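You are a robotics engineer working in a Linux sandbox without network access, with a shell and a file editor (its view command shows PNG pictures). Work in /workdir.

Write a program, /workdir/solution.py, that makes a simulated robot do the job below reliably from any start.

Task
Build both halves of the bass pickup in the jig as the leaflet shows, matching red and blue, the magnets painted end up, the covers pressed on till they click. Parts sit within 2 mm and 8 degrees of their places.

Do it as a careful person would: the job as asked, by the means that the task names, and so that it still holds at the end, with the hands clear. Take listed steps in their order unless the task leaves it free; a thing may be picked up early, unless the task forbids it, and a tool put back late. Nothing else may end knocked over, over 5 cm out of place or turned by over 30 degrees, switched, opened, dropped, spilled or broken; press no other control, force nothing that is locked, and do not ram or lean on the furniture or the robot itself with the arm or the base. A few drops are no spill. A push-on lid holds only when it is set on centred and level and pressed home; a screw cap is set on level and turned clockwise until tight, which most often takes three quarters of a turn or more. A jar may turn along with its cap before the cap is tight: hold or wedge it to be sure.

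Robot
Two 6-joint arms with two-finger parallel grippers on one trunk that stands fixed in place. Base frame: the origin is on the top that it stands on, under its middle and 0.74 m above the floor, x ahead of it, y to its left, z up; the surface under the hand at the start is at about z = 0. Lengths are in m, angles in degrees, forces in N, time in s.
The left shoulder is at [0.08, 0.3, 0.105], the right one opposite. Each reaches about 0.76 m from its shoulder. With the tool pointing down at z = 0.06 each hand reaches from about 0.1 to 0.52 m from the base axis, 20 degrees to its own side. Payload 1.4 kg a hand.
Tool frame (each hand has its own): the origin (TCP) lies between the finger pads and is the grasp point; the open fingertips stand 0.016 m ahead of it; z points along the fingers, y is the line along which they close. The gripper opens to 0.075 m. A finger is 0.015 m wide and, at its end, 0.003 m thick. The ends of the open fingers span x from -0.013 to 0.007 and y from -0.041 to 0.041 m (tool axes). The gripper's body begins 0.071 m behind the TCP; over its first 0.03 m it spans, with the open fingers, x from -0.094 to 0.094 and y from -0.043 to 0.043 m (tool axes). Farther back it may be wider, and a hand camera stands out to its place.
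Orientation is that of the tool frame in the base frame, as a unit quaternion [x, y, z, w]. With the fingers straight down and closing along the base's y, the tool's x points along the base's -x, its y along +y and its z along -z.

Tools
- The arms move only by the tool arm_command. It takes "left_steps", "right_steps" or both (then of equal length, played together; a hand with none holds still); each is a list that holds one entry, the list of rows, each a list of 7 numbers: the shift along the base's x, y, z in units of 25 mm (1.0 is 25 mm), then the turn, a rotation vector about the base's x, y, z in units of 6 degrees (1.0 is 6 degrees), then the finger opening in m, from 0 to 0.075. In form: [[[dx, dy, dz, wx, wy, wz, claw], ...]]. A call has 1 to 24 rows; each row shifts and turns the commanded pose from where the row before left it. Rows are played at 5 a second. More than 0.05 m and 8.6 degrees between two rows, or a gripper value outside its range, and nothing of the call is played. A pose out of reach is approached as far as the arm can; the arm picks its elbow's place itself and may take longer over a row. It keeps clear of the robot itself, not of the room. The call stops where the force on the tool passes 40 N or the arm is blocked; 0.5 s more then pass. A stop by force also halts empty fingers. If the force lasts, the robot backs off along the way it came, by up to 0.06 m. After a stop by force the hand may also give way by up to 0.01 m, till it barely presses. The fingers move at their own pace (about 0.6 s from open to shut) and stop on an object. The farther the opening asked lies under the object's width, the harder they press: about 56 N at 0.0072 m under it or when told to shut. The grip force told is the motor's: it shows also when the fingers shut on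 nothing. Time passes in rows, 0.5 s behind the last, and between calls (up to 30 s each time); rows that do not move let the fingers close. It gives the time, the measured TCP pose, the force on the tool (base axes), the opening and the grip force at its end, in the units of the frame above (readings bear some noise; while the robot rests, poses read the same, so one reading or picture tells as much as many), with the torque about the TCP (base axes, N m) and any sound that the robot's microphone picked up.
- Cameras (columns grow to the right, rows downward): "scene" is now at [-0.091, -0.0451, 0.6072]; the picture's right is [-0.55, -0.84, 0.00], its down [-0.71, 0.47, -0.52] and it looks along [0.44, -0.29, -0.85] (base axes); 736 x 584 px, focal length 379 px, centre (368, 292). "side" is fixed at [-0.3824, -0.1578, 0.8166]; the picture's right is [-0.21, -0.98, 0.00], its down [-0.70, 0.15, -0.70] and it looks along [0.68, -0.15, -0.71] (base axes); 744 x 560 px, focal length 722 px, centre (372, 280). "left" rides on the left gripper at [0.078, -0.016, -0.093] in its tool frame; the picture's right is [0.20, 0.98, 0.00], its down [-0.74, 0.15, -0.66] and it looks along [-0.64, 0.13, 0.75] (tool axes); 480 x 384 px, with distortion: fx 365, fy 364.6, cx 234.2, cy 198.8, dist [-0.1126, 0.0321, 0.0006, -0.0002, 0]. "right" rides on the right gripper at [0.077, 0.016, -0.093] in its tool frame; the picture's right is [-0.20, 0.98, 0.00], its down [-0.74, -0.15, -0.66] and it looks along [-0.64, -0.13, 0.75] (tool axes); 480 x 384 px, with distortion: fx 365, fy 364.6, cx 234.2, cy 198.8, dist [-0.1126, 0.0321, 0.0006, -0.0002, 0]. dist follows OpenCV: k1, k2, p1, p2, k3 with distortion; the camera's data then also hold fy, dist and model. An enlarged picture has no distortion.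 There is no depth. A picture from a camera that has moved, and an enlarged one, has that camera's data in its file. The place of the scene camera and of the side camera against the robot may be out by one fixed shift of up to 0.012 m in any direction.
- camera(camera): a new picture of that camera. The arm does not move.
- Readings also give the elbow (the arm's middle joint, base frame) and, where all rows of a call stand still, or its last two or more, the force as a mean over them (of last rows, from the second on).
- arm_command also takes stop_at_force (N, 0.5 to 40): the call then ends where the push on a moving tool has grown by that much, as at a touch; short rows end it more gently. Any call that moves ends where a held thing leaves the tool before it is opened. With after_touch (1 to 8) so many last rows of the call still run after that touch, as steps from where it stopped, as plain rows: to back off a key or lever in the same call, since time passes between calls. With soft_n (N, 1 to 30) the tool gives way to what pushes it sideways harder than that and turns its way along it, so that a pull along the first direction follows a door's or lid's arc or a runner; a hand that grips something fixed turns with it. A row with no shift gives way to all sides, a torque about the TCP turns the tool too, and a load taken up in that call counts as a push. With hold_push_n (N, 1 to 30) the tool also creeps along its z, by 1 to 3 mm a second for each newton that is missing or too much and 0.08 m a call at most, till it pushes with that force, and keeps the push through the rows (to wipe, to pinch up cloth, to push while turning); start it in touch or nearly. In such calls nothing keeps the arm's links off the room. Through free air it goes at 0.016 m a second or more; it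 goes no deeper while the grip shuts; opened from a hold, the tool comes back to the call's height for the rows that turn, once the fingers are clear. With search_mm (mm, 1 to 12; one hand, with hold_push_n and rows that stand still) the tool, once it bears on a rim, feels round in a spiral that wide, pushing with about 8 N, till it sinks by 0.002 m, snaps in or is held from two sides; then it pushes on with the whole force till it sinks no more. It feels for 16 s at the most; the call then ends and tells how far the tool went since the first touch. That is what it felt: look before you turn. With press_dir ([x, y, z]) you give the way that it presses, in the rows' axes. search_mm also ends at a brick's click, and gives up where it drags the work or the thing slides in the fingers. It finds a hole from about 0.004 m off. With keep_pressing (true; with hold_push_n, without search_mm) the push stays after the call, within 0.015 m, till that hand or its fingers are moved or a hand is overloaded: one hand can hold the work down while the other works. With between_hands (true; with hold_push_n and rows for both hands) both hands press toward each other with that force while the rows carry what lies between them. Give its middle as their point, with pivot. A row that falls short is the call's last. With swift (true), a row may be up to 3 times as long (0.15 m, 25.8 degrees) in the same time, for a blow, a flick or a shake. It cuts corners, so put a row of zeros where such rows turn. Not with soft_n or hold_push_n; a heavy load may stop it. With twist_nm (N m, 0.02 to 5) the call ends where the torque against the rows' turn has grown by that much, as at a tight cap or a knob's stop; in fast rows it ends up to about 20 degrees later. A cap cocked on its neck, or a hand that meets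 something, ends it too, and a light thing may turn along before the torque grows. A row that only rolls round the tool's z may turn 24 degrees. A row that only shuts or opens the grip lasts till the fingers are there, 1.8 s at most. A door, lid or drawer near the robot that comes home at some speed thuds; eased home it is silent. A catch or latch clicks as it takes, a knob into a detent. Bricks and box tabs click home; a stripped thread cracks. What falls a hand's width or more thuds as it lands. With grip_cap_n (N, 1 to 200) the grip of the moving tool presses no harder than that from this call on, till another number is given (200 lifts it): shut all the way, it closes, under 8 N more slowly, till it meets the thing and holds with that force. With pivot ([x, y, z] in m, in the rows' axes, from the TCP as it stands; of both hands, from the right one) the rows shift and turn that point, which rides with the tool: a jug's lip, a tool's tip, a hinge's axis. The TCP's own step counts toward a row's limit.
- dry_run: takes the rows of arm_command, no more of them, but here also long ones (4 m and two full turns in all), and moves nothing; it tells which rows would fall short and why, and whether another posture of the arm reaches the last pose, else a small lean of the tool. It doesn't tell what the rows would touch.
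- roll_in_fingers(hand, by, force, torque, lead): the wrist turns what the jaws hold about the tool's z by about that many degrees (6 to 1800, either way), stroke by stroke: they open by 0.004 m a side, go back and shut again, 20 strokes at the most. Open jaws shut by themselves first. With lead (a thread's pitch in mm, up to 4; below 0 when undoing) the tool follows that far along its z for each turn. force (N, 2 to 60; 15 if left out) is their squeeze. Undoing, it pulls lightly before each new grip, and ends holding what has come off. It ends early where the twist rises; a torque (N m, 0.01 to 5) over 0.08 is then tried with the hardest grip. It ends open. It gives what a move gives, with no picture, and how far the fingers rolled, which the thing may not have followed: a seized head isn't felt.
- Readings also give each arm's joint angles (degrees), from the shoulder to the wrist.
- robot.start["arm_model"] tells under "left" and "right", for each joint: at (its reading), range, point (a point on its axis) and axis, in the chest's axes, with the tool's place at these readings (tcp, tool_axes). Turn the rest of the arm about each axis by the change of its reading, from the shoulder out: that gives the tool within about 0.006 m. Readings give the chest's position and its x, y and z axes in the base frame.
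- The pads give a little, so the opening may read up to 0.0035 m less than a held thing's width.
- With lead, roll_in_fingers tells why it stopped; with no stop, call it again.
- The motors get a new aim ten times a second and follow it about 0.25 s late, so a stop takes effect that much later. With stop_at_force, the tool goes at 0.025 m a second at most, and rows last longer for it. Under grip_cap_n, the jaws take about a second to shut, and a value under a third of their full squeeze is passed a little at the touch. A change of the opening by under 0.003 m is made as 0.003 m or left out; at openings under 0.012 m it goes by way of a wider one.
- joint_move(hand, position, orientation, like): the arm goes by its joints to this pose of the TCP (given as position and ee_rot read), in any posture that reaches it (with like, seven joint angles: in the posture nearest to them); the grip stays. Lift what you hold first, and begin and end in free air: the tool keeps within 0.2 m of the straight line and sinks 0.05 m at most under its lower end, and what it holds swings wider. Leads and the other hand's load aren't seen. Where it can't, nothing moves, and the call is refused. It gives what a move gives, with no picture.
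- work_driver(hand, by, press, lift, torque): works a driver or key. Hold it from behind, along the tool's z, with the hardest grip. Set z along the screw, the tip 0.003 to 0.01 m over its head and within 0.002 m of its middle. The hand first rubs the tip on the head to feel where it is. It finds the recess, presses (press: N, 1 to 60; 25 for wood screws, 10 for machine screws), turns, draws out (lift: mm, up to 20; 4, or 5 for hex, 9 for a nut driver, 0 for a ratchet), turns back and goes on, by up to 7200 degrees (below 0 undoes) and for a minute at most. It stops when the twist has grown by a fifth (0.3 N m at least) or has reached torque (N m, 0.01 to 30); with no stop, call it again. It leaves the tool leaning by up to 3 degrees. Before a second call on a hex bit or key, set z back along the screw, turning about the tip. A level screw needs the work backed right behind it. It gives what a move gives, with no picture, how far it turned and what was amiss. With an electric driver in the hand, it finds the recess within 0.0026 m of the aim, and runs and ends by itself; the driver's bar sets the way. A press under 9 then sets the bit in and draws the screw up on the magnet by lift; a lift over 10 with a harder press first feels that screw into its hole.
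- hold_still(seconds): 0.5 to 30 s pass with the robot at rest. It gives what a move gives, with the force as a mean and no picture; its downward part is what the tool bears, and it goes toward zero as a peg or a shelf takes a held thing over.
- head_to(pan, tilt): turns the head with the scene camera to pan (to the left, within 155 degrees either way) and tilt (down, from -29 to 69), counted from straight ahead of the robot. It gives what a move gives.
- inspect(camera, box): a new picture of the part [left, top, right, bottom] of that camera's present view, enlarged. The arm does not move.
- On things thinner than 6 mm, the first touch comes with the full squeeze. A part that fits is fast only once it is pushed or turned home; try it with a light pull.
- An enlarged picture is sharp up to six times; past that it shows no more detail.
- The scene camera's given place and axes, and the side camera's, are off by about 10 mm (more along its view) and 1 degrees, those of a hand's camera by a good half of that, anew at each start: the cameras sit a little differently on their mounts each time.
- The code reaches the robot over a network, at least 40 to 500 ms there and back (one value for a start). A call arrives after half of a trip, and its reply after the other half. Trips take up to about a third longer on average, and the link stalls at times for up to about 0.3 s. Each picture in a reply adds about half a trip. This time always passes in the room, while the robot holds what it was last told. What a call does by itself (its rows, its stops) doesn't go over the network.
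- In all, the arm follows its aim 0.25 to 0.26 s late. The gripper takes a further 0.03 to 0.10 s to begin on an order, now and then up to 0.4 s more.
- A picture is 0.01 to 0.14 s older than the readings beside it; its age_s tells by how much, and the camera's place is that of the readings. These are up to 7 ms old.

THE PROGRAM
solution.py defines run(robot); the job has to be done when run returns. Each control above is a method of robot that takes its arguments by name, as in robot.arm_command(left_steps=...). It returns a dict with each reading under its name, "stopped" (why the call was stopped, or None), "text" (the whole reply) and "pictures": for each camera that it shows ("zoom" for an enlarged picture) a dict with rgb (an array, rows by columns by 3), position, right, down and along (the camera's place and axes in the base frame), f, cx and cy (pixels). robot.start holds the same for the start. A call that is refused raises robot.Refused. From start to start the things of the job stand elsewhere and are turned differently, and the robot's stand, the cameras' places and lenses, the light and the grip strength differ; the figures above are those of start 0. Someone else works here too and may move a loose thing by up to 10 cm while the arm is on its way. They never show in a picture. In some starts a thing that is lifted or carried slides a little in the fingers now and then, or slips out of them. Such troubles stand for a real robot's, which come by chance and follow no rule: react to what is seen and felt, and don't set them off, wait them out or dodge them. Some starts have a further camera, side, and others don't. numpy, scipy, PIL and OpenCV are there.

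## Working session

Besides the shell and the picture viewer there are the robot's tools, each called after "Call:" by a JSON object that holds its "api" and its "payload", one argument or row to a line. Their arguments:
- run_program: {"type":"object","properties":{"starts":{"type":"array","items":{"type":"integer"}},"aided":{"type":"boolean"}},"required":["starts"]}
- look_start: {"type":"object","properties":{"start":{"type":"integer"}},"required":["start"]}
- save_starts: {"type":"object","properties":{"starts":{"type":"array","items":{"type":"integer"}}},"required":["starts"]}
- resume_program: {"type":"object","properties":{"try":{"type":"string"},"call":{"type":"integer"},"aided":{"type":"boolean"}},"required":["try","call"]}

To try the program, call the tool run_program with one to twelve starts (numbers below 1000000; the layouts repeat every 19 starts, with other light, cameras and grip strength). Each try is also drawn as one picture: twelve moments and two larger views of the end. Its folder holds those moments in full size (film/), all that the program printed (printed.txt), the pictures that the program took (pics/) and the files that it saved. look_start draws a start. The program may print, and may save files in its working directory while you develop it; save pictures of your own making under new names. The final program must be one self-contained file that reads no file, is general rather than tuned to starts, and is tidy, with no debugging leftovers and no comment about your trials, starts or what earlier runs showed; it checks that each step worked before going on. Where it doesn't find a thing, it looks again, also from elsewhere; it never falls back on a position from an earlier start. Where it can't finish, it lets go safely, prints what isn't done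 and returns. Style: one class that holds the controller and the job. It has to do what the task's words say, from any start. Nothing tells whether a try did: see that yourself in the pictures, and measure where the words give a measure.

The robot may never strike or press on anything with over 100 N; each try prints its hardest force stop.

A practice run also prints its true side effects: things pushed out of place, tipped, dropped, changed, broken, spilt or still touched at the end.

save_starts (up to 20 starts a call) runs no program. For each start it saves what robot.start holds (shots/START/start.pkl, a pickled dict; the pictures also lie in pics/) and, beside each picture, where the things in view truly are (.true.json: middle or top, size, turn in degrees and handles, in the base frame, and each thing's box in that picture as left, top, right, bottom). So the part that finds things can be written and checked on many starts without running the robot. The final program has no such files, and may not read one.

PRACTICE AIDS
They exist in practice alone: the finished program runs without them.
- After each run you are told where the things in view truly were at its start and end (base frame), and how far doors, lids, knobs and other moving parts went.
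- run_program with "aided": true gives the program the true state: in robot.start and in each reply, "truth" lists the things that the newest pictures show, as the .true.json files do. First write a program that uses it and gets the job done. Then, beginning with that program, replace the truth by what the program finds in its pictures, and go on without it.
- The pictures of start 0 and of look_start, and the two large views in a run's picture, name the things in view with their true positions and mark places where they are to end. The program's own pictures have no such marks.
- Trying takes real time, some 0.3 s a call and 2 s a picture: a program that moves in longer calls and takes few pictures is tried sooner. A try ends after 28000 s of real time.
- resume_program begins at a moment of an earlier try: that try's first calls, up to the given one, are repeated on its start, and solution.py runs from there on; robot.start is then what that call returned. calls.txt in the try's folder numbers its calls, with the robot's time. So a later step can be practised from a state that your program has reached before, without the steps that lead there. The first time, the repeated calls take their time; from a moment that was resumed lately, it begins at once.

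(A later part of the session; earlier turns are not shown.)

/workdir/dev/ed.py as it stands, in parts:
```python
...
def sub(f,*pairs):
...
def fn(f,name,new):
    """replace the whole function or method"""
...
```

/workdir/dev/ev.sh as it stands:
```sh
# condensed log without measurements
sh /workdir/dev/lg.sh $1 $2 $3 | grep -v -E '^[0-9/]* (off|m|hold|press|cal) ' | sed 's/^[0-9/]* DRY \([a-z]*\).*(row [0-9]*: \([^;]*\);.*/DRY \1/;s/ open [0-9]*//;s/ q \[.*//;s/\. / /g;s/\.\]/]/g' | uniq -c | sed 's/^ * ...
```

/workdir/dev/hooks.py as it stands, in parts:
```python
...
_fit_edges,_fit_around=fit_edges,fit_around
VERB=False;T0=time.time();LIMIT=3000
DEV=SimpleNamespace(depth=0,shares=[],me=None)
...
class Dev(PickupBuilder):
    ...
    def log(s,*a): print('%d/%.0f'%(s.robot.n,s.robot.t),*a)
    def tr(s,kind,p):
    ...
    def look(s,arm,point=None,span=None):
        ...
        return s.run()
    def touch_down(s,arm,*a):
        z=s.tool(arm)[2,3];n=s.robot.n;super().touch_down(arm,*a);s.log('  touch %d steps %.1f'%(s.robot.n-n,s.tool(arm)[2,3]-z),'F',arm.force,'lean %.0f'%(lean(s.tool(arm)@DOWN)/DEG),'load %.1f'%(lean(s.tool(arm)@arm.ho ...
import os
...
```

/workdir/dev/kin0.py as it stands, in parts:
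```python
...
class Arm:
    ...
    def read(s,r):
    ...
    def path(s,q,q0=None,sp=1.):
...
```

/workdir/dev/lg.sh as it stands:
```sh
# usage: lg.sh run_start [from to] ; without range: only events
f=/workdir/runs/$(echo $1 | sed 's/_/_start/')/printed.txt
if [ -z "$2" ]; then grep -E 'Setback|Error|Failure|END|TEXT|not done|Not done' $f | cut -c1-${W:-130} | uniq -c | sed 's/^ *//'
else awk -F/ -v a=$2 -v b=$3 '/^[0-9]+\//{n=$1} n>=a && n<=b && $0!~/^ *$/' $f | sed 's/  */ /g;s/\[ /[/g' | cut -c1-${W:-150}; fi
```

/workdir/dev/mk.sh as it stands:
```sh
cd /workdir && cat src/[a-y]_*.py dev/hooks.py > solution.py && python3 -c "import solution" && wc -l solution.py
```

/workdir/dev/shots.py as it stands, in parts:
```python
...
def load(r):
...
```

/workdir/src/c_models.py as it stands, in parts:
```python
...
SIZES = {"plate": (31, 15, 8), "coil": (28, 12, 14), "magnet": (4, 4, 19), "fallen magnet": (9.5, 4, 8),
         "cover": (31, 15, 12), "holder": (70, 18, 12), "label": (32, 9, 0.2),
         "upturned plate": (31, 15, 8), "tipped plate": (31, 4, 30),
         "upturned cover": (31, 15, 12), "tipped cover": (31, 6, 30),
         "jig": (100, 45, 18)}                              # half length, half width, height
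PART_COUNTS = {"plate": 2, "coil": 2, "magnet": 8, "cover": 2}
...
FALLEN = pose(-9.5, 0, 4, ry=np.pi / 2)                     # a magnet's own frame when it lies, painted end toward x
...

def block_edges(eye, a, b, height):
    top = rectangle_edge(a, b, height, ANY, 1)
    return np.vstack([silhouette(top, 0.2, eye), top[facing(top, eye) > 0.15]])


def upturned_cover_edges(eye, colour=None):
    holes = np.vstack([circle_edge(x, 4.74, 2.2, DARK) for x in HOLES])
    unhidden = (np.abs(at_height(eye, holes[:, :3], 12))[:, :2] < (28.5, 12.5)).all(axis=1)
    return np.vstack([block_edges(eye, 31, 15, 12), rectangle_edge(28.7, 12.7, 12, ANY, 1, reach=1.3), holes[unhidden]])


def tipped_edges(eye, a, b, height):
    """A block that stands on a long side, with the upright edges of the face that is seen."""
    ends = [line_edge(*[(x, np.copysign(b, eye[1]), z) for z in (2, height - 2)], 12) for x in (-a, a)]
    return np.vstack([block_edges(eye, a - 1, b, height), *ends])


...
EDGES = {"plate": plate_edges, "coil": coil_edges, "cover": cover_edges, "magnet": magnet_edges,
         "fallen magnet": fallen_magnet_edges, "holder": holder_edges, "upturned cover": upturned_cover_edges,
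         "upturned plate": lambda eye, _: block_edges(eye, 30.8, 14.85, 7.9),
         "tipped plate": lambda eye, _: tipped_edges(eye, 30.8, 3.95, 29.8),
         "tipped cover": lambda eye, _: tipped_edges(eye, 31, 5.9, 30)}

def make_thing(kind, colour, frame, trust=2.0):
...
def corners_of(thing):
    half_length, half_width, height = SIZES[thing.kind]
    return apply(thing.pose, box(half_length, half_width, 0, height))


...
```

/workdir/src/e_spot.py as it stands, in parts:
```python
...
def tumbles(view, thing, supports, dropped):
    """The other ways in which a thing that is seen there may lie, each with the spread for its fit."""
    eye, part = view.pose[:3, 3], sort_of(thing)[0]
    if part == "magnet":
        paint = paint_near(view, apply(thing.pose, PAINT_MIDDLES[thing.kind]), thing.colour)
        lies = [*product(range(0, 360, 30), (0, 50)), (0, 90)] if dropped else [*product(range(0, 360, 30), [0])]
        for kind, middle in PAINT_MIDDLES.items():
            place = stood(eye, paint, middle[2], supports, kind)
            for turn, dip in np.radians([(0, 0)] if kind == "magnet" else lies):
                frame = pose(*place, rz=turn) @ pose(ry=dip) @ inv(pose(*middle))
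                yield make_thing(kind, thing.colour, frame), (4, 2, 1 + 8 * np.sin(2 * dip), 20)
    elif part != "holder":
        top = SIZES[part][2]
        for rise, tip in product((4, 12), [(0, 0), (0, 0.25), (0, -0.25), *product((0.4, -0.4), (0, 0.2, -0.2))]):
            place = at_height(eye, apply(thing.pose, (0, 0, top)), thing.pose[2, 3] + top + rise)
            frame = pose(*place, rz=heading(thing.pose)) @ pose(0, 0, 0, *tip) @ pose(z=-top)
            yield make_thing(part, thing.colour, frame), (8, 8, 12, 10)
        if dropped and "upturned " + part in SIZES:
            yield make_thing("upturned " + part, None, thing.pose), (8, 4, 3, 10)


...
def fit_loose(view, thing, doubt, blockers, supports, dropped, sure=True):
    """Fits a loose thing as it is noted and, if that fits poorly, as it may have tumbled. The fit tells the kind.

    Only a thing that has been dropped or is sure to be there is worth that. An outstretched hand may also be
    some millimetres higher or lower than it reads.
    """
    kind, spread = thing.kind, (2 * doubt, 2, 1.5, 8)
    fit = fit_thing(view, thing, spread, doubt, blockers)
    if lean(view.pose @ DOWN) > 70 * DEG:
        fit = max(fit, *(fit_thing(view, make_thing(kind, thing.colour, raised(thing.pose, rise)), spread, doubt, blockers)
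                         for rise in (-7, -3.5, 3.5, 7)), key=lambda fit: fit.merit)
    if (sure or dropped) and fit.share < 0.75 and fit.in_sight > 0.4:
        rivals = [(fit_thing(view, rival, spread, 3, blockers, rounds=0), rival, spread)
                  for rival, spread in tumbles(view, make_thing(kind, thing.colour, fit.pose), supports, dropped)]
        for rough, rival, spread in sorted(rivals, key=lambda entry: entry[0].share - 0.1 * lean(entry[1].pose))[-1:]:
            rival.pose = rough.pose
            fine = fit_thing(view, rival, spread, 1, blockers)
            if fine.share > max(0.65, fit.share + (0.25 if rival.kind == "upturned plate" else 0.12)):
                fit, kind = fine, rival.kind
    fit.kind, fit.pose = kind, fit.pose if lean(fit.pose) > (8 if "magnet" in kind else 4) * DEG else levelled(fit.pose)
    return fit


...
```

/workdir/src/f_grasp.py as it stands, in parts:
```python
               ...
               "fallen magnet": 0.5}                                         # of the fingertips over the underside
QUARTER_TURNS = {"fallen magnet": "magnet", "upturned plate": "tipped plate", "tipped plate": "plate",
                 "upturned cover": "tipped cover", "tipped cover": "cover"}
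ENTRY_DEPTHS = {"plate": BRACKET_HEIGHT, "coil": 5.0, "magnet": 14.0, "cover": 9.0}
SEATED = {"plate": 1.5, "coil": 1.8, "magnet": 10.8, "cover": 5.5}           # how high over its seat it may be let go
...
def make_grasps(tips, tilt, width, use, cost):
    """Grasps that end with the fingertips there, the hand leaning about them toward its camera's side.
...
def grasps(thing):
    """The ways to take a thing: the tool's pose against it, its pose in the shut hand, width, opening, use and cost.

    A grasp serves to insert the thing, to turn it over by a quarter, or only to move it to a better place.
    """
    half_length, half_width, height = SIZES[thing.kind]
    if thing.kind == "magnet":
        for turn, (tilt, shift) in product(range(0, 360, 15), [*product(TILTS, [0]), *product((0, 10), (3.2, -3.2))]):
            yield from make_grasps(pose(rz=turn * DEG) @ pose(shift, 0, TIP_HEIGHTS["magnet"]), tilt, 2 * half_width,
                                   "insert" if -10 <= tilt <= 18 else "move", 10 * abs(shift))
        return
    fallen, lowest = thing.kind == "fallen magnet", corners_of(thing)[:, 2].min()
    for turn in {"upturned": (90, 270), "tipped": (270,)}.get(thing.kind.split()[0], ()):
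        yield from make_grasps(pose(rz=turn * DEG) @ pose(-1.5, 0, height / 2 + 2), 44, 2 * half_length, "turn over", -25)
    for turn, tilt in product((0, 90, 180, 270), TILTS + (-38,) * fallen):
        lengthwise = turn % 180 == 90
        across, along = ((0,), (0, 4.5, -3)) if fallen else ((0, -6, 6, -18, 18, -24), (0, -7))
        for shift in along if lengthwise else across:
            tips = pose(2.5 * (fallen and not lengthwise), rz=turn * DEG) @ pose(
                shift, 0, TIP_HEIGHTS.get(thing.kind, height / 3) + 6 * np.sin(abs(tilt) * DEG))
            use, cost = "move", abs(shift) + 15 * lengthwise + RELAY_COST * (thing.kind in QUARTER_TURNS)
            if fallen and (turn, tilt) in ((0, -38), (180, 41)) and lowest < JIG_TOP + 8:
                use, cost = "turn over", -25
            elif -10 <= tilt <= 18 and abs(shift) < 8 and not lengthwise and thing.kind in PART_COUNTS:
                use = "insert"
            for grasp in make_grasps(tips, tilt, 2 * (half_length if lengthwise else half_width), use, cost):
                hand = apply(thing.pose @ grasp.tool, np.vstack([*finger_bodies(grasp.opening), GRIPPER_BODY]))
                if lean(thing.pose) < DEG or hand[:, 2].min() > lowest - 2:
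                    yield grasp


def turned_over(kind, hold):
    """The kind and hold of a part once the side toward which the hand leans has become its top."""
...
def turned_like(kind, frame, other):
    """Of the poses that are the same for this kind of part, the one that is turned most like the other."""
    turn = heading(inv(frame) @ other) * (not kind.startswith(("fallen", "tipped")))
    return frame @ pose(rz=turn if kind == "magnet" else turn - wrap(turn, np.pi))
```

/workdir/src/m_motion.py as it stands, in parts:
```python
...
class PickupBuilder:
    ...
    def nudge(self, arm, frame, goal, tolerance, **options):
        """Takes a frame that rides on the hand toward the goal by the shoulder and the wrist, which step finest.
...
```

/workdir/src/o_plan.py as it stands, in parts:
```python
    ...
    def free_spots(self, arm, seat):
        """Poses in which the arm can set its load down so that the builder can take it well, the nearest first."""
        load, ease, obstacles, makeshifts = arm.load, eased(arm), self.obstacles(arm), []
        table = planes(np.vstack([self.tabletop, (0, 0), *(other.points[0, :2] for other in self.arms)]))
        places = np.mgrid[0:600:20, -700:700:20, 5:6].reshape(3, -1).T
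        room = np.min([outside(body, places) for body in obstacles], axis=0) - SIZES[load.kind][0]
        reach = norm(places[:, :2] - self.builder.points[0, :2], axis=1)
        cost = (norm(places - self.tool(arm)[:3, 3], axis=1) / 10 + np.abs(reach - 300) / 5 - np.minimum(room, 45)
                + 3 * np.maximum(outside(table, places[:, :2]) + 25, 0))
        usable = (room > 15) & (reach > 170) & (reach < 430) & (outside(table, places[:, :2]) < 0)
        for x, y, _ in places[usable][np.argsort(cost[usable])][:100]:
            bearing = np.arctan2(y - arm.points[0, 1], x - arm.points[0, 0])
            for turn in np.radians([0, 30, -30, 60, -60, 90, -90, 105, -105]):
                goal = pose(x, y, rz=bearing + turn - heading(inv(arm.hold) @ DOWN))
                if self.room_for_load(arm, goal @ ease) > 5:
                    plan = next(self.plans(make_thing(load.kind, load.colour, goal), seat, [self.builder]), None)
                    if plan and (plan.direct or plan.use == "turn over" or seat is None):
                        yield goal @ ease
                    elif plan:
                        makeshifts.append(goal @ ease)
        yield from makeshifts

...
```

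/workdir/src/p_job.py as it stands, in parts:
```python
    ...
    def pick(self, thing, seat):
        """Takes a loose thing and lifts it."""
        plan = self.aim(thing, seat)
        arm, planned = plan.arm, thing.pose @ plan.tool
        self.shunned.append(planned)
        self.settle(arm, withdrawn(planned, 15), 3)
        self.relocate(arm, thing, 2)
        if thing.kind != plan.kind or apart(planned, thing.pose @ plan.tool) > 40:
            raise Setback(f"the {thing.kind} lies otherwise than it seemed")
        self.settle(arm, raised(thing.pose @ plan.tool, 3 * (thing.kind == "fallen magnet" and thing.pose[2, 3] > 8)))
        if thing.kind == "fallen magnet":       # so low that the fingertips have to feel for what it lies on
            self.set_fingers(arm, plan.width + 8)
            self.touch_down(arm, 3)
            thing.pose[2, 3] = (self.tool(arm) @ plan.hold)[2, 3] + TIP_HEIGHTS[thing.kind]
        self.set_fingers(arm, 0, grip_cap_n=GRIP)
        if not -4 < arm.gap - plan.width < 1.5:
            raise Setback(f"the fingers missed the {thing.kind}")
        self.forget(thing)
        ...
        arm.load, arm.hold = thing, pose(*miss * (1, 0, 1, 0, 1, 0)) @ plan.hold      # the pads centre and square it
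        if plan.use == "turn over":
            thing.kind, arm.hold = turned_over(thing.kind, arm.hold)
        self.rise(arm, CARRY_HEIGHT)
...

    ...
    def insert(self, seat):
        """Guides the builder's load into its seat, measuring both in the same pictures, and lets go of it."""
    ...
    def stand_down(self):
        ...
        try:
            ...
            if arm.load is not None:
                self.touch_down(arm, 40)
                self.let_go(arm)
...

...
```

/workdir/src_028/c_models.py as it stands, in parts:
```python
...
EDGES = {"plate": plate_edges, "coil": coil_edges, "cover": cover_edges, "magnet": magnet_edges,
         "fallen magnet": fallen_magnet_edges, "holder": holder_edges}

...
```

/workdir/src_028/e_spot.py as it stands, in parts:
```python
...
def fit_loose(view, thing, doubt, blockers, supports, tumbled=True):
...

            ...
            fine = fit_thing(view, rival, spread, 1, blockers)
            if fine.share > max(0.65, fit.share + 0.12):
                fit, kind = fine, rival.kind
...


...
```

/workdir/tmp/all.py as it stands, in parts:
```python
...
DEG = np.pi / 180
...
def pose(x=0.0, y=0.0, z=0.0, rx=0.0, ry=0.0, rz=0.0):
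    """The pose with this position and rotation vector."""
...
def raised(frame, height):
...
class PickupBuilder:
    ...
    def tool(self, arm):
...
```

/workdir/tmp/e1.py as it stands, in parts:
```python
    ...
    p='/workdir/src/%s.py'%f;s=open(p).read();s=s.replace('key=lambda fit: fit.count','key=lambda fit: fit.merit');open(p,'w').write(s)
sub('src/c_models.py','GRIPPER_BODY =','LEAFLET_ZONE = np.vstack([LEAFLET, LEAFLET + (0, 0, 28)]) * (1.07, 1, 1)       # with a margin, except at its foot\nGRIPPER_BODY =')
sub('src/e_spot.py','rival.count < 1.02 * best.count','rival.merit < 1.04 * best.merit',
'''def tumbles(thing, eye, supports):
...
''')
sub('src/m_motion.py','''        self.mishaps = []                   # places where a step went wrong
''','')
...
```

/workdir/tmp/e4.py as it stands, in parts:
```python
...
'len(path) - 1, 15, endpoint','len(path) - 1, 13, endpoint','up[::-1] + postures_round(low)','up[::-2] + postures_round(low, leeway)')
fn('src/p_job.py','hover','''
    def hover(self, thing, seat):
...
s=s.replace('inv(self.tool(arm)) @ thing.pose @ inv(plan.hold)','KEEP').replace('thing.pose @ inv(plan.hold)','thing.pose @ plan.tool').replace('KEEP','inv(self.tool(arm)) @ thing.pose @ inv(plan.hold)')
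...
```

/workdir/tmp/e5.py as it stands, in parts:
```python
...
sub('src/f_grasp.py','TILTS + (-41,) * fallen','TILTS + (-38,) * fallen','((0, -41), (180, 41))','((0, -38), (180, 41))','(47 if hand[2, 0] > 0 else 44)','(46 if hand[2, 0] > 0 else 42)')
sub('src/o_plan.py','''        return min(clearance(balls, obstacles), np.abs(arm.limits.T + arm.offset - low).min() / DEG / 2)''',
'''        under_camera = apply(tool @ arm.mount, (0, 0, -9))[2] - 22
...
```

```bash
cd /workdir; for s in 032_961:330 033_959:330; do echo == $s; sh dev/ev.sh ${s%:*} 20 ${s#*:} | grep -v -E '^ *(File|\^|~|try|return|self|super|if|s\.)' | cut -c1-130 | head -48; done
```

```text
== 032_961:330
26/134 found _hol(163,-38,0|1.6) _hol(466,-343,0|1.4) _cov(379,-46,0|1.7) _cov(276,-4,0|1.8) rcoi(148,-289,0|1.5) bcoi(458,-39,0|1
33/158 INSTALL plate red
33/158 SEARCH
36/164 found _upt(358,-89,-5|1.3)
45/188 hover upturned plate [357.8 -88.5 -5.2] right MOVE tilt 5 cost 75
47/188 reloc 0.90 [2.8 4.8 1.6 -0.4 -0.5 -0.8] upt z -3.2 true [365, -96, 0, 0] 134.0 180
50/193 reloc 0.89 [0.4 1.7 2.6 -4.2 -0.6 0.4] upt z -0.5 true [365, -96, 0, 0] 134.0 180
65/218 touch 2 steps -3.9 F [1.2 -0.9 4.7] lean 0 load 0.1
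67/221 put down [281.6 -279.4 0 ]
69/225 hover upturned plate [281.6 -279.4 0 ] right TURN OVER tilt 44 cost 10
71/225 reloc 1.00 1.00 [4.4 3.6 5.2 0 0 0.6] upt z 5.2 true [294, -283, 0, 0] 65.0 180
74/232 reloc 0.90 0.68 [-3.1 -1.5 -1.2 0 0 -1.8] upt z 4.0 true [294, -283, 0, 0] 65.0 180
90/266 touch 2 steps -3.4 F [-1 -2 2.6] lean 42 load 5.1
92/269 put down [283 -279 0]
94/275 hover tipped plate [283 -279 0] right MOVE tilt 0 cost 60
96/275 reloc 0.45 0.25 [0 0 0 0 0 0] tip z 0.0 true [297, -297, 0, 0] 1.0 0
Setback: the tipped plate is not where it was
98/281 SEARCH
101/284 found _pla(285,-288,0|0.8)
127/308 found _hol(466,-343,0|1.3)
133/326 found rmag(663,-1056,0|1.2)
185/411 found _pla(374,-50,0|1.3) _pla(285,-60,33|1.3)
188/432 hover plate [284.5 -59.8 32.8] right direct tilt 13 cost 0
190/432 reloc 0.16 0.18 [0 0 0 0 -0 0] pla z 32.8 true [324, -131, 18, 18] 134.0 0
Setback: the plate is not where it was
195/447 hover plate [374.2 -50.4 0 ] right direct tilt 0 cost 0
197/447 reloc 0.52 0.93 [1.8 -2.8 7.5 0 0 0.9] upt z 7.5 true [324, -131, 18, 18] 134.0 0
199/452 hover upturned plate [376.7 -48.3 7.5] right MOVE tilt 0 cost 60
201/452 reloc 0.82 [2.1 -0.1 -1.5 0 0 0 ] upt z 6.0 true [324, -131, 18, 18] 134.0 0
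204/457 reloc 0.89 [-0.6 0.1 0.1 0 0 -0.2] upt z 6.1 true [324, -131, 18, 18] 134.0 0
216/477 touch 1 steps -0.9 F [-0.4 0.5 2.8] lean 2 load 0.4
218/481 put down [338.5 -380.6 0 ]
221/487 hover upturned plate [338.5 -380.6 0 ] right TURN OVER tilt 44 cost 10
222/487 found _cov(336,-384,0|1.5)
223/487 reloc 0.78 0.56 [0.9 -5.6 3.7 0 0 -0.1] upt z 3.7 true [297, -297, 0, 0] 1.0 0
226/493 reloc 0.76 0.65 [0.1 2.3 0.4 0 0 0.1] upt z 4.1 true [297, -297, 0, 0] 1.0 0
242/534 touch 2 steps -3.2 F [-0.2 1.3 3.2] lean 40 load 3.7
244/538 put down [281.1 -480.5 0 ]
246/543 hover tipped plate [281.1 -480.5 0 ] right MOVE tilt 0 cost 60
248/543 reloc 0.66 0.43 [2.3 1.1 0.5 0 0 0.1] tip z 0.5 true [297, -297, 0, 0] 1.0 0
251/548 reloc 0.65 0.53 [1.6 -0.1 1.4 0 0 -0.2] tip z 2.0 true [297, -297, 0, 0] 1.0 0
Setback: the fingers missed the tipped plate
261/564 hover tipped plate [284.7 -482.1 2 ] right MOVE tilt 18 cost 71
263/564 reloc 0.60 0.39 [-2.9 -0.5 2 0 0 0.2] tip z 3.9 true [297, -297, 0, 0] 1.0 0
266/569 reloc 0.66 0.38 [-1.2 4.1 -0.2 0 0 -0.4] tip z 3.7 true [297, -297, 0, 0] 1.0 0
Setback: the fingers missed the tipped plate
276/588 hover tipped plate [283.8 -476.8 3.7] right MOVE tilt 0 cost 75
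278/588 reloc 0.73 0.44 [2.1 0 -1 0 0 -0 ] tip z 2.8 true [297, -297, 0, 0] 1.0 0
== 033_959:330
26/1020 found _hol(138,207,0|1.7) _hol(465,386,0|1.8) _cov(349,67,0|1.2)
33/1044 INSTALL cover blue
33/1044 SEARCH
62/1073 found _upt(357,67,-2|1.5)
64/1107 hover upturned cover [356.8 67.1 -1.7] left TURN OVER tilt 44 cost 10
66/1107 reloc 0.87 0.89 [-7.1 -4.5 3.7 0 0 -0.2] upt z 2.0 true [335, 65, 0, 0] -117.0 180
69/1114 reloc 0.77 0.49 [3.3 1.7 -0.1 0 0 0.6] upt z 1.9 true [335, 65, 0, 0] -117.0 180
87/1159 touch 1 steps 0.4 F [-2.5 0.6 5.8] lean 44 load 2.4
89/1163 put down [241 60.2 0 ]
92/1170 hover tipped cover [241 60.2 0 ] left MOVE tilt 0 cost 60
93/1170 found _cov(259,71,0|1.2)
94/1170 reloc 0.39 0.24 [-0 0 0 0 0 0] tip z 0.0 true [247, 69, 0, 0] 123.0 180
Setback: the tipped cover is not where it was
98/1178 hover cover [259.4 70.6 0 ] left direct tilt 0 cost 0
100/1178 reloc 0.82 [-2.1 -0.3 -3 0 0 -0.1] cov z -8.5 true [247, 69, 0, 0] 123.0 180
103/1183 reloc 0.79 [2.8 -0.1 2.4 0 0 0.3] cov z -6.2 true [247, 69, 0, 0] 123.0 180
128/1221 CHECK 0.67 0.74 0.81 [0.8 0.1 -1.5 0.3 -0.2 0.1] [0.4 -0.8 0 0 0 -0.2] true [295, 175, 35, 35] -135.0 180
Setback: the cover did not click
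182/1308 hover cover [316.4 177.1 27 ] left direct tilt 0 cost 0
184/1308 reloc 0.33 0.40 [0 -0 0 0 0 -0] cov z 27.0 true [295, 176, 81, 82] -135.0 179
Setback: the cover is not where it was
186/1313 SEARCH
Not done, because the part is nowhere to be seen Still to go in: 1 cover(s).
```

```bash
cd /workdir && python3 - <<'EOF'
import sys;sys.path.insert(0,'dev')
from shots import load
for r in('032_961','033_959'):
    S=load(r);print([(n,S[n]['tag'].split()[-1]) for n in S if 66<n<100])
EOF
ls runs/032_start961/pics | sed -n '1,3p;28,45p' | tr '\n' ' '; cat dev/shots.py
```

```text
[(70, 'aim'), (71, 'relocate'), (74, 'relocate'), (80, 'measure_hold'), (84, 'measure_hold'), (85, 'put_down'), (95, 'aim'), (96, 'relocate')]
[(69, 'relocate'), (75, 'measure_hold'), (79, 'measure_hold'), (80, 'put_down'), (93, 'aim'), (94, 'relocate'), (99, 'aim')]
1000_zoom.json 1000_zoom.png 1003_zoom.json 1053_zoom.png 1058_zoom.json 1058_zoom.png 1061_zoom.json 1061_zoom.png 1064_zoom.json 1064_zoom.png 1067_right.json 1067_right.png 1068_zoom.json 1068_zoom.png 1071_zoom.json 1071_zoom.png 1079_zoom.json 1079_zoom.png 1080_zoom.json 1080_zoom.png 1082_zoom.json import glob,pickle,json,cv2,os,numpy as np
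def load(r):
    d='/workdir/runs/'+r.replace('_','_start');S=pickle.load(open(d+'/shots.pkl','rb'))
    P=lambda f:np.array(json.load(open(f[:-4]+'.json'))['position'])
    side=[P(f) for f in glob.glob(d+'/pics/*_side.png')]
    F=[f for f in sorted(glob.glob(d+'/pics/*.png'),key=lambda f:int(f.split('/')[-1].split('_')[0])) if '/000_' not in f and P(f)[2]<.5 and not any(abs(P(f)-p).max()<.002 for p in side)]
    assert len(F)==len(S),(len(F),len(S))
    for s,f in zip(S,F): s['file']=f
    return {s['n']:s for s in S}
def pic(s):
    p=json.load(open(s['file'][:-4]+'.json'));p['rgb']=cv2.imread(s['file'])[:,:,::-1].copy();return p
```

```bash
cd /workdir && python3 dev/view.py 0.6 4 032_961:74,84,95r,96r 033_959:69,79,93r,94r
```

```text
(no output)
```

View /workdir/tmp/a.png

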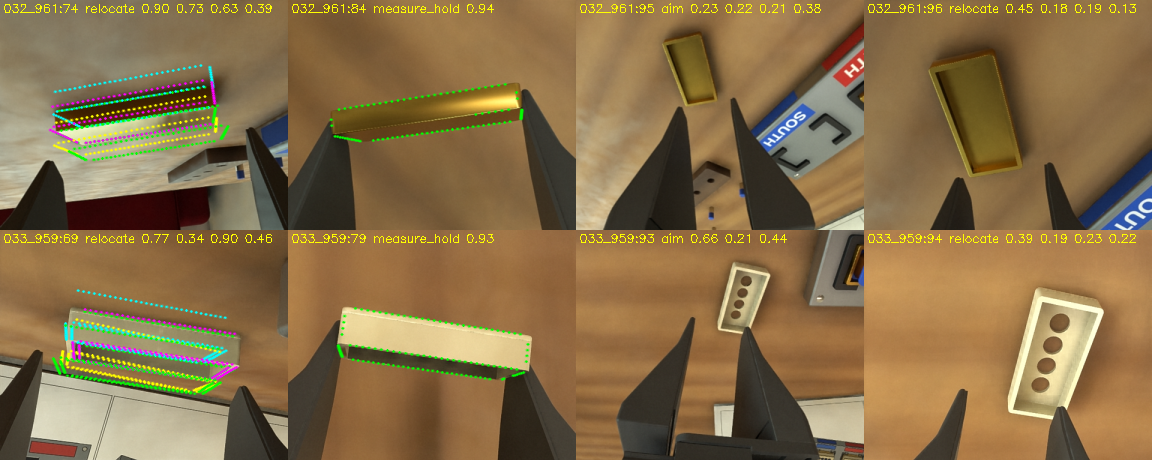

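```bash
cd /workdir && python3 - <<'EOF'
exec(open('dev/ed.py').read())
sub('dev/hooks.py','''    def touch_down(s,arm,*a):
''','''    def peek(s,arm,what):
        if s.robot.r.start.get('t',9)>1: s.look(arm);s.log('PEEK',what,s.tool(arm)[:3,3],s.tr('cover' if s.built else 'plate',s.tool(arm)[:3,3]))
    def set_fingers(s,arm,*a,**k):
        s.peek(arm,'before');r=super().set_fingers(arm,*a,**k);s.peek(arm,'fingers');return r
    def rise(s,arm,*a,**k):
        super().rise(arm,*a,**k);s.peek(arm,'risen')
    def recover(s):
        if s.robot.r.start.get('t',9)>1 and QUIT: raise RuntimeError('dev stop')
        super().recover()
    def touch_down(s,arm,*a):
        s.peek(arm,'touch')
''','VERB=False;','QUIT=True;VERB=False;')
EOF
sh dev/mk.sh
```

```text
2040 solution.py
```

Call:
{"api": "resume_program", "payload": {
  "try": "029_start959",
  "call": 624,
  "aided": true
}}

```text
start 959: the program ran to its end; ended at 1159 s after 102 calls; force stops 0; side effects: none; picture: runs/034_start959/film.png
truly, at the start (base frame, m): base plate middle [0.343, 0.091, 0.004], turned 150.0 degrees; red coil middle [0.474, 0.229, 0.007], turned 39.0 degrees; red magnet middle [0.499, 0.319, 0.009], turned -69.0 degrees; red magnet middle [0.566, 0.345, 0.009], turned 80.0 degrees; red magnet middle [0.429, 0.373, 0.015], turned -136.0 degrees; red magnet middle [0.257, 0.387, 0.009], turned -151.0 degrees; base plate middle [0.236, 0.059, 0.004], turned -127.0 degrees; blue coil middle [0.437, 0.138, 0.007], turned -160.0 degrees; blue magnet middle [0.23, 0.239, 0.009], turned -154.0 degrees; blue magnet middle [0.239, 0.053, 0.012], turned 98.0 degrees; blue magnet middle [0.108, 0.188, 0.015], turned -119.0 degrees; blue magnet middle [0.05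, 0.085, 0.009], turned 170.0 degrees; pickup cover middle [0.293, 0.486, 0.006], turned -147.0 degrees; pickup cover middle [0.263, -0.013, 0.006], turned -175.0 degrees; magnet holder middle [0.441, 0.385, 0.006], turned -136.0 degrees; pickup leaflet middle [0.554, 0.029, 0.133], turned -132.0 degrees
truly, at the end (base frame, m): base plate middle [0.363, 0.242, 0.022], turned -135.0 degrees; base plate middle [0.295, 0.174, 0.022], turned 45.0 degrees; blue coil middle [0.295, 0.175, 0.028], turned -135.0 degrees; blue magnet middle [0.308, 0.187, 0.03], turned 64.0 degrees; blue magnet middle [0.292, 0.171, 0.03], turned 145.0 degrees; blue magnet middle [0.3, 0.179, 0.03], turned 106.0 degrees; blue magnet middle [0.283, 0.163, 0.03], turned 0.0 degrees; pickup cover middle [0.363, 0.242, 0.032], turned -135.0 degrees; pickup cover middle [0.225, 0.042, 0.015], turned 118.0 degrees; magnet holder middle [0.116, 0.202, 0.006], turned -119.0 degrees; pickup leaflet middle [0.554, 0.029, 0.133], turned -132.0 degrees; magnet holder middle [0.441, 0.385, 0.006], turned -136.0 degrees
```

```bash
cd /workdir; sh dev/ev.sh 034_959 60 400 | grep -v -E '^ *(File|\^|~|try|return|self|super|if|s\.)' | cut -c1-130 | head -48
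```

```text
66/1071 found _upt(357,67,-2|1.5)
68/1098 hover upturned cover [356.8 67.1 -1.7] left TURN OVER tilt 44 cost 10
70/1098 reloc 0.94 0.93 [-4.5 -6.4 3.2 0 0 0.2] upt z 1.5 true [335, 65, 0, 0] -117.0 180
73/1104 reloc 0.80 0.47 [-0.7 2 0.2 0 0 0.7] upt z 1.8 true [335, 65, 0, 0] -117.0 180
80/1114 PEEK before [347.5 65.4 21.5] true [335, 65, 0, 0] -117.0 180
82/1116 PEEK fingers [347.4 65.4 21.4] true [335, 64, 0, 0] -117.0 180
84/1119 PEEK risen [310.8 86.4 75.4] true [297, 84, 53, 53] -117.0 179
97/1153 PEEK touch [231.8 32.5 32.1] true [229, 37, 7, 17] 122.0 92
98/1155 touch 1 steps -0.1 F [-2.4 0.9 7.5] lean 44 load 2.7
99/1155 PEEK before [231.8 32.4 32 ] true [229, 37, 7, 17] 122.0 92
101/1156 PEEK fingers [231.7 34.1 33.3] true [225, 42, 0, 9] 118.0 90
102/1158 TEXT left hand out of reach, approached as far as the arm can: row 5 (row 5: the arm would meet the robot's body; short b
Setback: the left arm could not follow
Traceback (most recent call last):
RuntimeError: dev stop
102/1158 END built 13 real 266 cpu 50
```

```bash
cd /workdir && grep -h ' touch ' runs/02[4-9]_*/printed.txt runs/03*/printed.txt | grep load | awk '{print $3, $5}' | python3 -c "
import sys,collections
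D=collections.defaultdict(list)
for l in sys.stdin: a,b=l.split();D[a].append(float(b))
for k in sorted(D): print(k,len(D[k]),sorted(D[k]))
"; grep -h ' touch 1' runs/02[4-9]_*/printed.txt | cut -c1-90 | head -20; cat dev/slips.py | head -20; python3 dev/slips.py | tail -40 | cut -c1-120
```

```text
1 36 [-1.9, -1.9, -1.7, -1.6, -1.6, -1.5, -1.5, -1.4, -1.3, -1.3, -1.3, -1.2, -1.2, -1.1, -1.1, -0.9, -0.9, -0.8, -0.6, -0.5, -0.5, -0.5, -0.4, -0.3, -0.3, -0.3, -0.1, -0.1, -0.1, -0.1, -0.1, -0.1, -0.0, -0.0, 0.1, 0.4]
2 68 [-7.2, -7.2, -7.1, -6.9, -6.7, -6.7, -6.4, -6.4, -6.3, -6.2, -6.1, -6.0, -5.9, -5.9, -5.7, -5.6, -5.6, -5.6, -5.6, -5.4, -5.3, -5.2, -5.2, -5.2, -5.2, -5.1, -5.1, -5.0, -4.8, -4.7, -4.7, -4.7, -4.7, -4.6, -4.4, -4.4, -4.3, -4.3, -4.0, -4.0, -3.9, -3.9, -3.8, -3.6, -3.5, -3.4, -3.3, -3.3, -3.3, -3.2, -3.2, -3.2, -3.1, -3.1, -3.0, -2.8, -2.8, -2.8, -2.6, -2.6, -2.6, -2.6, -2.5, -2.3, -2.2, -2.1, -2.1, -2.0]
3 19 [-10.3, -9.8, -9.2, -8.7, -8.6, -8.3, -8.2, -7.9, -7.1, -6.9, -6.8, -6.7, -6.7, -6.5, -6.5, -6.4, -6.0, -5.5, -5.4]
4 2 [-9.7, -8.9]
68/116   touch 1 steps -1.9 F [-0.8 -0.4  2.4] lean 47 load 1.5
177/260   touch 1 steps -1.7 F [ 0.1 -0.6  3.7] lean 47 load 1.1
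509/781   touch 1 steps 0.1 F [0.7 0.3 3.3] lean 14 
533/843   touch 1 steps -0.2 F [-2.4 -2.3  1.7] lean 41 
453/664   touch 1 steps -1.1 F [-0.2 -2.6  2.4] lean 38 
1454/1884   touch 1 steps -1.6 F [0.4 0.3 0.3] lean 1 load 0.6
75/117   touch 1 steps -1.5 F [-0.1 -1.3  6.3] lean 1 load 0.4
319/512   touch 1 steps -0.1 F [-0.1  0.7  3.9] lean 0 
344/562   touch 1 steps -0.0 F [-1.6 -0.5  3.7] lean 41 
559/909   touch 1 steps -1.2 F [-0.8 -0.6  5. ] lean 0 
587/957   touch 1 steps -0.1 F [-4.4  9.  14.1] lean 40 
611/999   touch 1 steps -0.1 F [-3.9  1.2  5.4] lean 43 load 7.5
600/933   touch 1 steps -0.5 F [0.3 1.2 4.8] lean 1 
628/978   touch 1 steps -0.2 F [-2.5 -2.3  9.3] lean 39 
494/829   touch 1 steps -2.0 F [0.2 0.7 1.3] lean 1 
522/882   touch 1 steps -0.3 F [-8.2  0.6 14. ] lean 40 
533/906   touch 1 steps -0.8 F [ 0.2 -1.7  4.2] lean 42 load 7.0
377/577   touch 1 steps -0.5 F [0.5 0.3 2.3] lean 30 load 0.4
727/1081   touch 1 steps -0.4 F [-0.1  0.1  3.5] lean 9 load 0.1
842/1227   touch 1 steps -1.3 F [-1.1 -1.1  2.4] lean 3 load 0.1
import glob,re,pickle,sys
n=0;tot=0
for f in sorted(glob.glob('runs/%s*/printed.txt'%sys.argv[1])):
    L=open(f).read().split('\n');tot+=any('END built 14' in l for l in L)
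    kind=None
    for i,l in enumerate(L):
        if 'INSTALL' in l: kind=l.split('INSTALL')[1].split()[0]
        if l.startswith('Setback') and ('left the tool' in l or 'slipped out' in l):
            prev=[x for x in L[max(0,i-6):i] if 'TEXT' not in x][-1]
            nxt=next((x for x in L[i:i+14] if 'reloc' in x or 'CHECK' in x),'')
            m=re.search(r'row \d+|slipped',l)
            print(f.split('/')[1].replace('start',''),kind,m and m[0],'|',re.sub(' +',' ',prev)[:44],'|',re.sub(' +',' ',nxt).split('true')[-1][:40])
print(tot)Traceback (most recent call last):
  File "/workdir/dev/slips.py", line 3, in <module>
    for f in sorted(glob.glob('runs/%s*/printed.txt'%sys.argv[1])):
                                                     ~~~~~~~~^^^
IndexError: list index out of range
```

```bash
cd /workdir && cp -r src src_flip && diff src_028/f_grasp.py src/f_grasp.py | grep '^<' | cut -c1-150; grep -n 'stand up\|FALLEN' src_028/[m-p]*.py | cut -c1-170; python3 dev/slips.py '0[12]' | cut -c1-130 | tail -45
```

```text
<     A grasp serves to insert the thing, to stand it up, or only to move it to a better place.
<     half_length, half_width, _ = SIZES[thing.kind]
<                 shift, 0, TIP_HEIGHTS[thing.kind] + 6 * np.sin(abs(tilt) * DEG))
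<             use, cost = "move", abs(shift) + 15 * lengthwise + RELAY_COST * fallen
<             if fallen and (turn, tilt) in ((0, -38), (180, 41)):
<                 use, cost = "stand up", -25
<             elif -10 <= tilt <= 18 and abs(shift) < 8 and not lengthwise and not fallen:
< def eased(hold):
<     """The slight lean that a load is given when it is set down, where the hand would else lean onto the table."""
<     hand = inv(hold) @ DOWN
<     return pose(0, 0, 0, *axis / max(norm(axis), 0.1) * max(0, lean(hand) - limit))
<     turn = heading(inv(frame) @ other) * (kind != "fallen magnet")
src_028/o_plan.py:77:                    if plan and (plan.direct or plan.use == "stand up" or seat is None):
src_028/p_job.py:52:        if plan.use == "stand up":
src_028/p_job.py:53:            thing.kind, arm.hold = "magnet", arm.hold @ FALLEN
016_78 coil row 7 | 171/242 reloc 0.99 [ 0.4 0.8 -0.1 -0.2 0.4 0 |  [355, -413, 0, 0] -111.0 0
017_99 plate row 10 | 33/57 off [ 37.9 -18.9 -4.2] travel |  [351, 57, 0, 0] 55.0 0
017_99 coil row 6 | 174/278 reloc 1.00 [-0.6 -0.3 -0.1 -0.7 -0.4 |  [148, 133, 0, 0] 14.0 0
017_99 magnet row 12 | 445/694 off [-3.2 -7.7 -3. ] travel |  [0, 100, 0, -6] -102.0 90
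019_135 magnet row 13 | 247/327 reloc 0.92 [ 0.2 -0.8 0.2 0. 0. -0.  |  [335, -98, 0, -1] 123.0 0
019_137 plate row 6 | 65/101 off [ 3.9 -0.2 -11.2] rise |  [622, 248, 0, 0] 4.0 0
019_147 coil row 7 | 234/230 reloc 1.00 [0.3 0.7 0.5 0. 0. 0. ] c |  [87, -135, 0, 0] 108.0 0
019_148 magnet row 16 | 268/360 off [-7.2 20.2 0.1] travel |  [275, 200, -1, -6] -49.0 90
022_145 magnet row 7 | 244/390 reloc 0.88 [ 0.3 0.5 0.9 0. 0. -0. ] |  [479, 184, 0, -1] 148.0 0
022_145 magnet row 5 | 385/602 reloc 0.97 [-1.5 -0.6 0.3 0. 0. 0. ] |  [344, 55, 0, -1] 132.0 0
022_800 coil row 6 | 146/216 reloc 1.00 [ 0.2 1.8 -0. 0. 0. 0. ]  |  [519, -534, 0, 0] -149.0 0
023_168 coil row 6 | 169/317 off [-13.1 -59.2 0.4] travel |  [278, -264, 0, 0] -26.0 0
023_170 magnet row 7 | 322/451 reloc 0.87 [-0.4 0. 0.1 0. 0. -0. ]  |  [437, -404, 11, 7] -106.0 89
028_945 magnet row 7 | 488/636 off [-44.1 229.8 -7.8] travel |  [109, -98, 6, 6] -51.0 0
028_945 magnet row 5 | 582/785 off [110.8 -43.8 -0.2] travel |  [313, -71, -1, -6] -140.0 90Traceback (most recent call last):
  File "/workdir/dev/slips.py", line 9, in <module>
    prev=[x for x in L[max(0,i-6):i] if 'TEXT' not in x][-1]
         ~~~~~~~~~~~~~~~~~~~~~~~~~~~~~~~~~~~~~~~~~~~~~~~^^^^
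IndexError: list index out of range
```

```bash
cd /workdir && python3 - <<'EOF'
exec(open('dev/ed.py').read())
sub('src/c_models.py','''         "upturned plate": (31, 15, 8), "tipped plate": (31, 4, 30),
         "upturned cover": (31, 15, 12), "tipped cover": (31, 6, 30),
''','',''' "holder": holder_edges, "upturned cover": upturned_cover_edges,
         "upturned plate": lambda eye, _: block_edges(eye, 30.8, 14.85, 7.9),
         "tipped plate": lambda eye, _: tipped_edges(eye, 30.8, 3.95, 29.8),
         "tipped cover": lambda eye, _: tipped_edges(eye, 31, 5.9, 30)}''',''' "holder": holder_edges}''')
for f in('block_edges','upturned_cover_edges','tipped_edges'): fn('src/c_models.py',f,'')
sub('src/e_spot.py','''        if dropped and "upturned " + part in SIZES:
            yield make_thing("upturned " + part, None, thing.pose), (8, 4, 3, 10)
''','','fit.share + (0.25 if rival.kind == "upturned plate" else 0.12)','fit.share + 0.12')
fn('src/f_grasp.py','turned_over','')
sub('src/f_grasp.py','''QUARTER_TURNS = {"fallen magnet": "magnet", "upturned plate": "tipped plate", "tipped plate": "plate",
                 "upturned cover": "tipped cover", "tipped cover": "cover"}
''','','to turn it over by a quarter','to stand it up','half_length, half_width, height = SIZES','half_length, half_width, _ = SIZES',
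'''    for turn in {"upturned": (90, 270), "tipped": (270,)}.get(thing.kind.split()[0], ()):
        yield from make_grasps(pose(rz=turn * DEG) @ pose(-1.5, 0, height / 2 + 2), 44, 2 * half_length, "turn over", -25)
''','','TIP_HEIGHTS.get(thing.kind, height / 3)','TIP_HEIGHTS[thing.kind]','RELAY_COST * (thing.kind in QUARTER_TURNS)','RELAY_COST * fallen',
'"turn over", -25','"stand up", -25','and thing.kind in PART_COUNTS','and not fallen','(not kind.startswith(("fallen", "tipped")))','(kind != "fallen magnet")')
sub('src/o_plan.py','"turn over"','"stand up"')
sub('src/p_job.py','''        if plan.use == "turn over":
            thing.kind, arm.hold = turned_over(thing.kind, arm.hold)''','''        if plan.use == "stand up":
            thing.kind, arm.hold = "magnet", arm.hold @ FALLEN''','self.touch_down(arm, 3)','self.touch_down(arm, 4)','self.touch_down(arm, 40)','self.touch_down(arm, 50)')
fn('src/m_motion.py','touch_down','''
    def touch_down(self, arm, steps=6):
        """Lowers the tool in small steps until it bears lightly on something."""
        goal = self.tool(arm)
        for _ in range(steps):
            goal = raised(goal, -3)
            self.nudge(arm, self.tool(arm), goal, (0, 0.5, 9, 9), speed=0.08, free=False)
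            if self.tool(arm)[2, 3] > goal[2, 3] + 3.5:
                break
''')
EOF
diff src_028/c_models.py src/c_models.py; sh dev/mk.sh; python3 dev/lint.py; for s in 029_192 029_206 029_193 029_191; do sh dev/lg.sh $s; grep -n -B14 -m1 'would not go in' runs/${s/_/_start}/printed.txt | sed 's/  */ /g;s/\[ /[/g' | cut -c1-130; done
```

```text
2003 solution.py
unused local leaflet_edges eye
unused local measure goal
1860 lines; longest 126 ; over 125: 3
2 Setback: the coil would not go in
1 750/1100 TEXT heard: snap
1 796/1173 TEXT heard: snap
1 799/1182 END built 14 real 2172 cpu 105
51-140/203 m 0.91 0.85 [2.2 2. 13.2 0.2 -0.7 0.7] F [-0.2 0.7 -1.9] true [249, -201, 35, 35] -44.0 1
52-142/206 m 0.96 0.78 [-0.9 -0.2 7.4 0.3 0.1 -0.2] F [0.3 -0.8 0.4] true [253, -201, 30, 30] -45.0 1
53-147/213 m 0.96 0.85 [-0.9 -0.8 7. -0.2 0.3 0.4] F [0.4 0. 0.2] true [253, -201, 29, 30] -45.0 1
54-152/220 m 0.96 0.81 [-0.3 0.2 2.6 -0.2 0.2 -0. ] F [1.5 -0.1 6.6] true [252, -201, 25, 25] -45.0 1
55-155/222 hold 0.96 [0.5 0. -0.5 0.4 0.4 -0.1] gap 23.4
56-155/222 m 0.96 0.85 [1.2 1.9 13.5 0.2 -0.3 0.1] F [0.3 0.3 -1.2] true [250, -201, 35, 36] -45.0 1
57-157/225 m 0.96 0.79 [-0.9 -1.1 7.5 -0. 0.1 -0.2] F [0.6 -1.2 0.7] true [253, -200, 30, 30] -45.0 1
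58-163/232 m 0.96 0.80 [-0.6 0.7 7.2 0.3 0.3 -0.3] F [-0.3 -0.4 0.3] true [252, -201, 30, 30] -45.0 1
59-170/242 m 0.95 0.83 [1.1 -0.1 2.7 -0.5 -0.3 0.2] F [0.9 0.4 6.2] true [251, -200, 25, 25] -45.0 1
60-173/245 hold 0.91 [0.4 -0. -0.4 0.4 0.2 -0.1] gap 23.4
61-173/245 m 0.91 0.86 [2.8 1.6 13.8 -0.1 -0.6 0.1] F [0.8 0.1 0. ] true [249, -200, 35, 36] -45.0 1
62-175/247 m 0.95 0.84 [-0.7 -1.1 8.6 0. -0.1 -0.2] F [0.5 0.1 1. ] true [253, -200, 31, 31] -45.0 1
63-181/255 m 0.97 0.78 [-0.2 -3.3 8. -1.2 -0.2 -0.3] F [0.4 0.2 0.1] true [254, -199, 30, 31] -45.0 1
64-187/264 m 0.95 0.76 [-0.4 0.2 2.7 0. 0.2 0. ] F [-0.4 -0.6 5.6] true [252, -201, 25, 26] -45.0 1
65:Setback: the coil would not go in
1 Setback: the coil would not go in
1 Setback: the fallen magnet is out of the hands' reach
2 Setback: the magnet is not where it was
1 659/935 TEXT heard: snap
1 696/989 TEXT heard: snap
1 699/998 END built 14 real 2046 cpu 138
72-232/336 m 0.94 0.86 [-0.6 -1.2 14.5 0. 0. 0.1] F [-0.4 0.4 0. ] true [389, -199, 36, 37] -45.0 1
73-235/339 m 0.92 0.86 [0. 1. 8.3 0.1 0.1 0.1] F [-0.4 0.3 -1.4] true [391, -198, 30, 31] -45.0 1
74-239/343 m 0.94 0.84 [-0. 1.2 8.7 0.2 0.2 0. ] F [1.6 0.7 -0.7] true [391, -198, 31, 31] -45.0 1
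75-246/353 m 0.95 0.85 [-1.3 -0.5 3.6 0.4 0.2 0. ] F [0.8 -0.1 4.1] true [389, -198, 26, 26] -45.0 1
76-249/355 hold 0.93 [-0.2 -0.1 0.2 0.3 -0.2 -0.1] gap 23.7
77-249/355 m 0.93 0.85 [-1.9 -1.7 12.7 0. 0. 0.2] F [-0.5 -0.9 -0.8] true [388, -198, 35, 35] -45.0 1
78-251/357 m 0.94 0.86 [1.3 1. 7.1 0.2 0.2 -0.3] F [-0.9 -0.8 -0.7] true [392, -199, 29, 29] -45.0 1
79-254/360 m 0.93 0.88 [-0.3 1. 7.3 0.5 0.6 -0.3] F [-1.6 -0.1 -0.7] true [391, -198, 29, 30] -45.0 1
80-258/365 m 0.92 0.75 [-0.2 1.6 3.6 0.8 0.3 -0. ] F [0.1 -0.4 3.4] true [392, -198, 26, 26] -45.0 1
81-261/367 hold 0.96 [0.1 -0.1 -0.2 0.7 0. -0.2] gap 23.7
82-261/367 m 0.96 0.86 [-0.8 0.6 13.8 0.2 0.3 0.1] F [-0.1 -0.3 -0.6] true [391, -198, 35, 36] -45.0 1
83-263/369 m 0.94 0.88 [0.8 1.7 7.4 -0. 0.1 -0.2] F [-0.2 0.4 0.7] true [392, -198, 29, 30] -45.0 1
84-269/377 m 0.93 0.83 [-0.3 -0.3 6.6 -0.3 0.2 -0.2] F [0.5 0.1 0.4] true [390, -198, 29, 29] -45.0 1
85-276/385 m 0.92 0.88 [-0.1 0.4 3.6 0.6 0.3 0.2] F [1.3 -0.3 3.9] true [391, -198, 26, 26] -45.0 0
86:Setback: the coil would not go in
1 177/265 TEXT stopped in row 7 (right hand): the held thing left the tool; the commanded pose is now the measured one
1 Setback: the right arm stopped: stopped in row 7 (right hand): the held thing left the tool; the commanded pose is now the measure
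1 Setback: the cover would not go in
1 676/925 TEXT heard: snap
1 746/1027 TEXT heard: snap
1 749/1036 END built 14 real 2129 cpu 126
184-587/809 off [-1.3 -0.2 11.4] straight
185-588/809 m 0.94 0.88 [-1.1 -0. 8.3 0.5 -0.5 0.2] F [-0.7 0.3 3.8] true [322, -131, 35, 35] -45.0 1
186-591/811 hold 0.88 [0. -0. 0. -0. 0. 0.] gap 29.7
187-591/811 m 0.88 0.93 [-1.6 -1.2 21.5 1. -0.4 0.2] F [-1.3 0.1 -0.5] true [320, -131, 48, 48] -45.0 1
188-593/813 m 0.93 0.87 [-0.8 2.4 13. 0.7 -0.1 0.4] F [-1.2 -0.3 -0.3] true [324, -129, 40, 40] -45.0 1
189-599/820 m 0.92 0.86 [1.3 2.1 13.2 0.5 -0.7 -0.2] F [-0.5 -1.1 -1. ] true [325, -131, 40, 40] -45.0 1
190-604/828 off [0.7 1.1 10.9] straight
191-605/828 m 0.94 0.87 [-0. 1.9 7.8 0.4 0.1 -0.2] F [0.4 -1.1 8.3] true [324, -130, 34, 34] -45.0 1
192-608/830 hold 0.93 [-0. 0. 0. -0. 0. 0.] gap 29.7
193-608/830 m 0.93 0.84 [0.1 2.7 20.7 0.5 0.2 -0.2] F [0.6 0.3 0.4] true [324, -130, 47, 47] -45.0 1
194-610/833 m 0.94 0.87 [-1.6 0.4 12.1 -0.2 0.1 0.2] F [0.2 -0.8 0.3] true [322, -130, 39, 39] -45.0 0
195-616/840 m 0.93 0.89 [0.1 -0.1 11.3 -0.5 -0.5 0.2] F [0.2 -0.4 -0.2] true [322, -132, 38, 38] -45.0 1
196-618/844 off [-0.4 -0.9 11.4] straight
197-619/844 m 0.94 0.89 [-0.2 -0.2 8.1 -0.3 0.5 0.1] F [0.1 -0.4 11.6] true [322, -132, 34, 35] -45.0 1
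198:Setback: the cover would not go in
1 Setback: the fingers missed the coil
1 508/751 TEXT heard: snap
1 560/829 TEXT heard: snap
1 563/838 END built 14 real 1697 cpu 95
```

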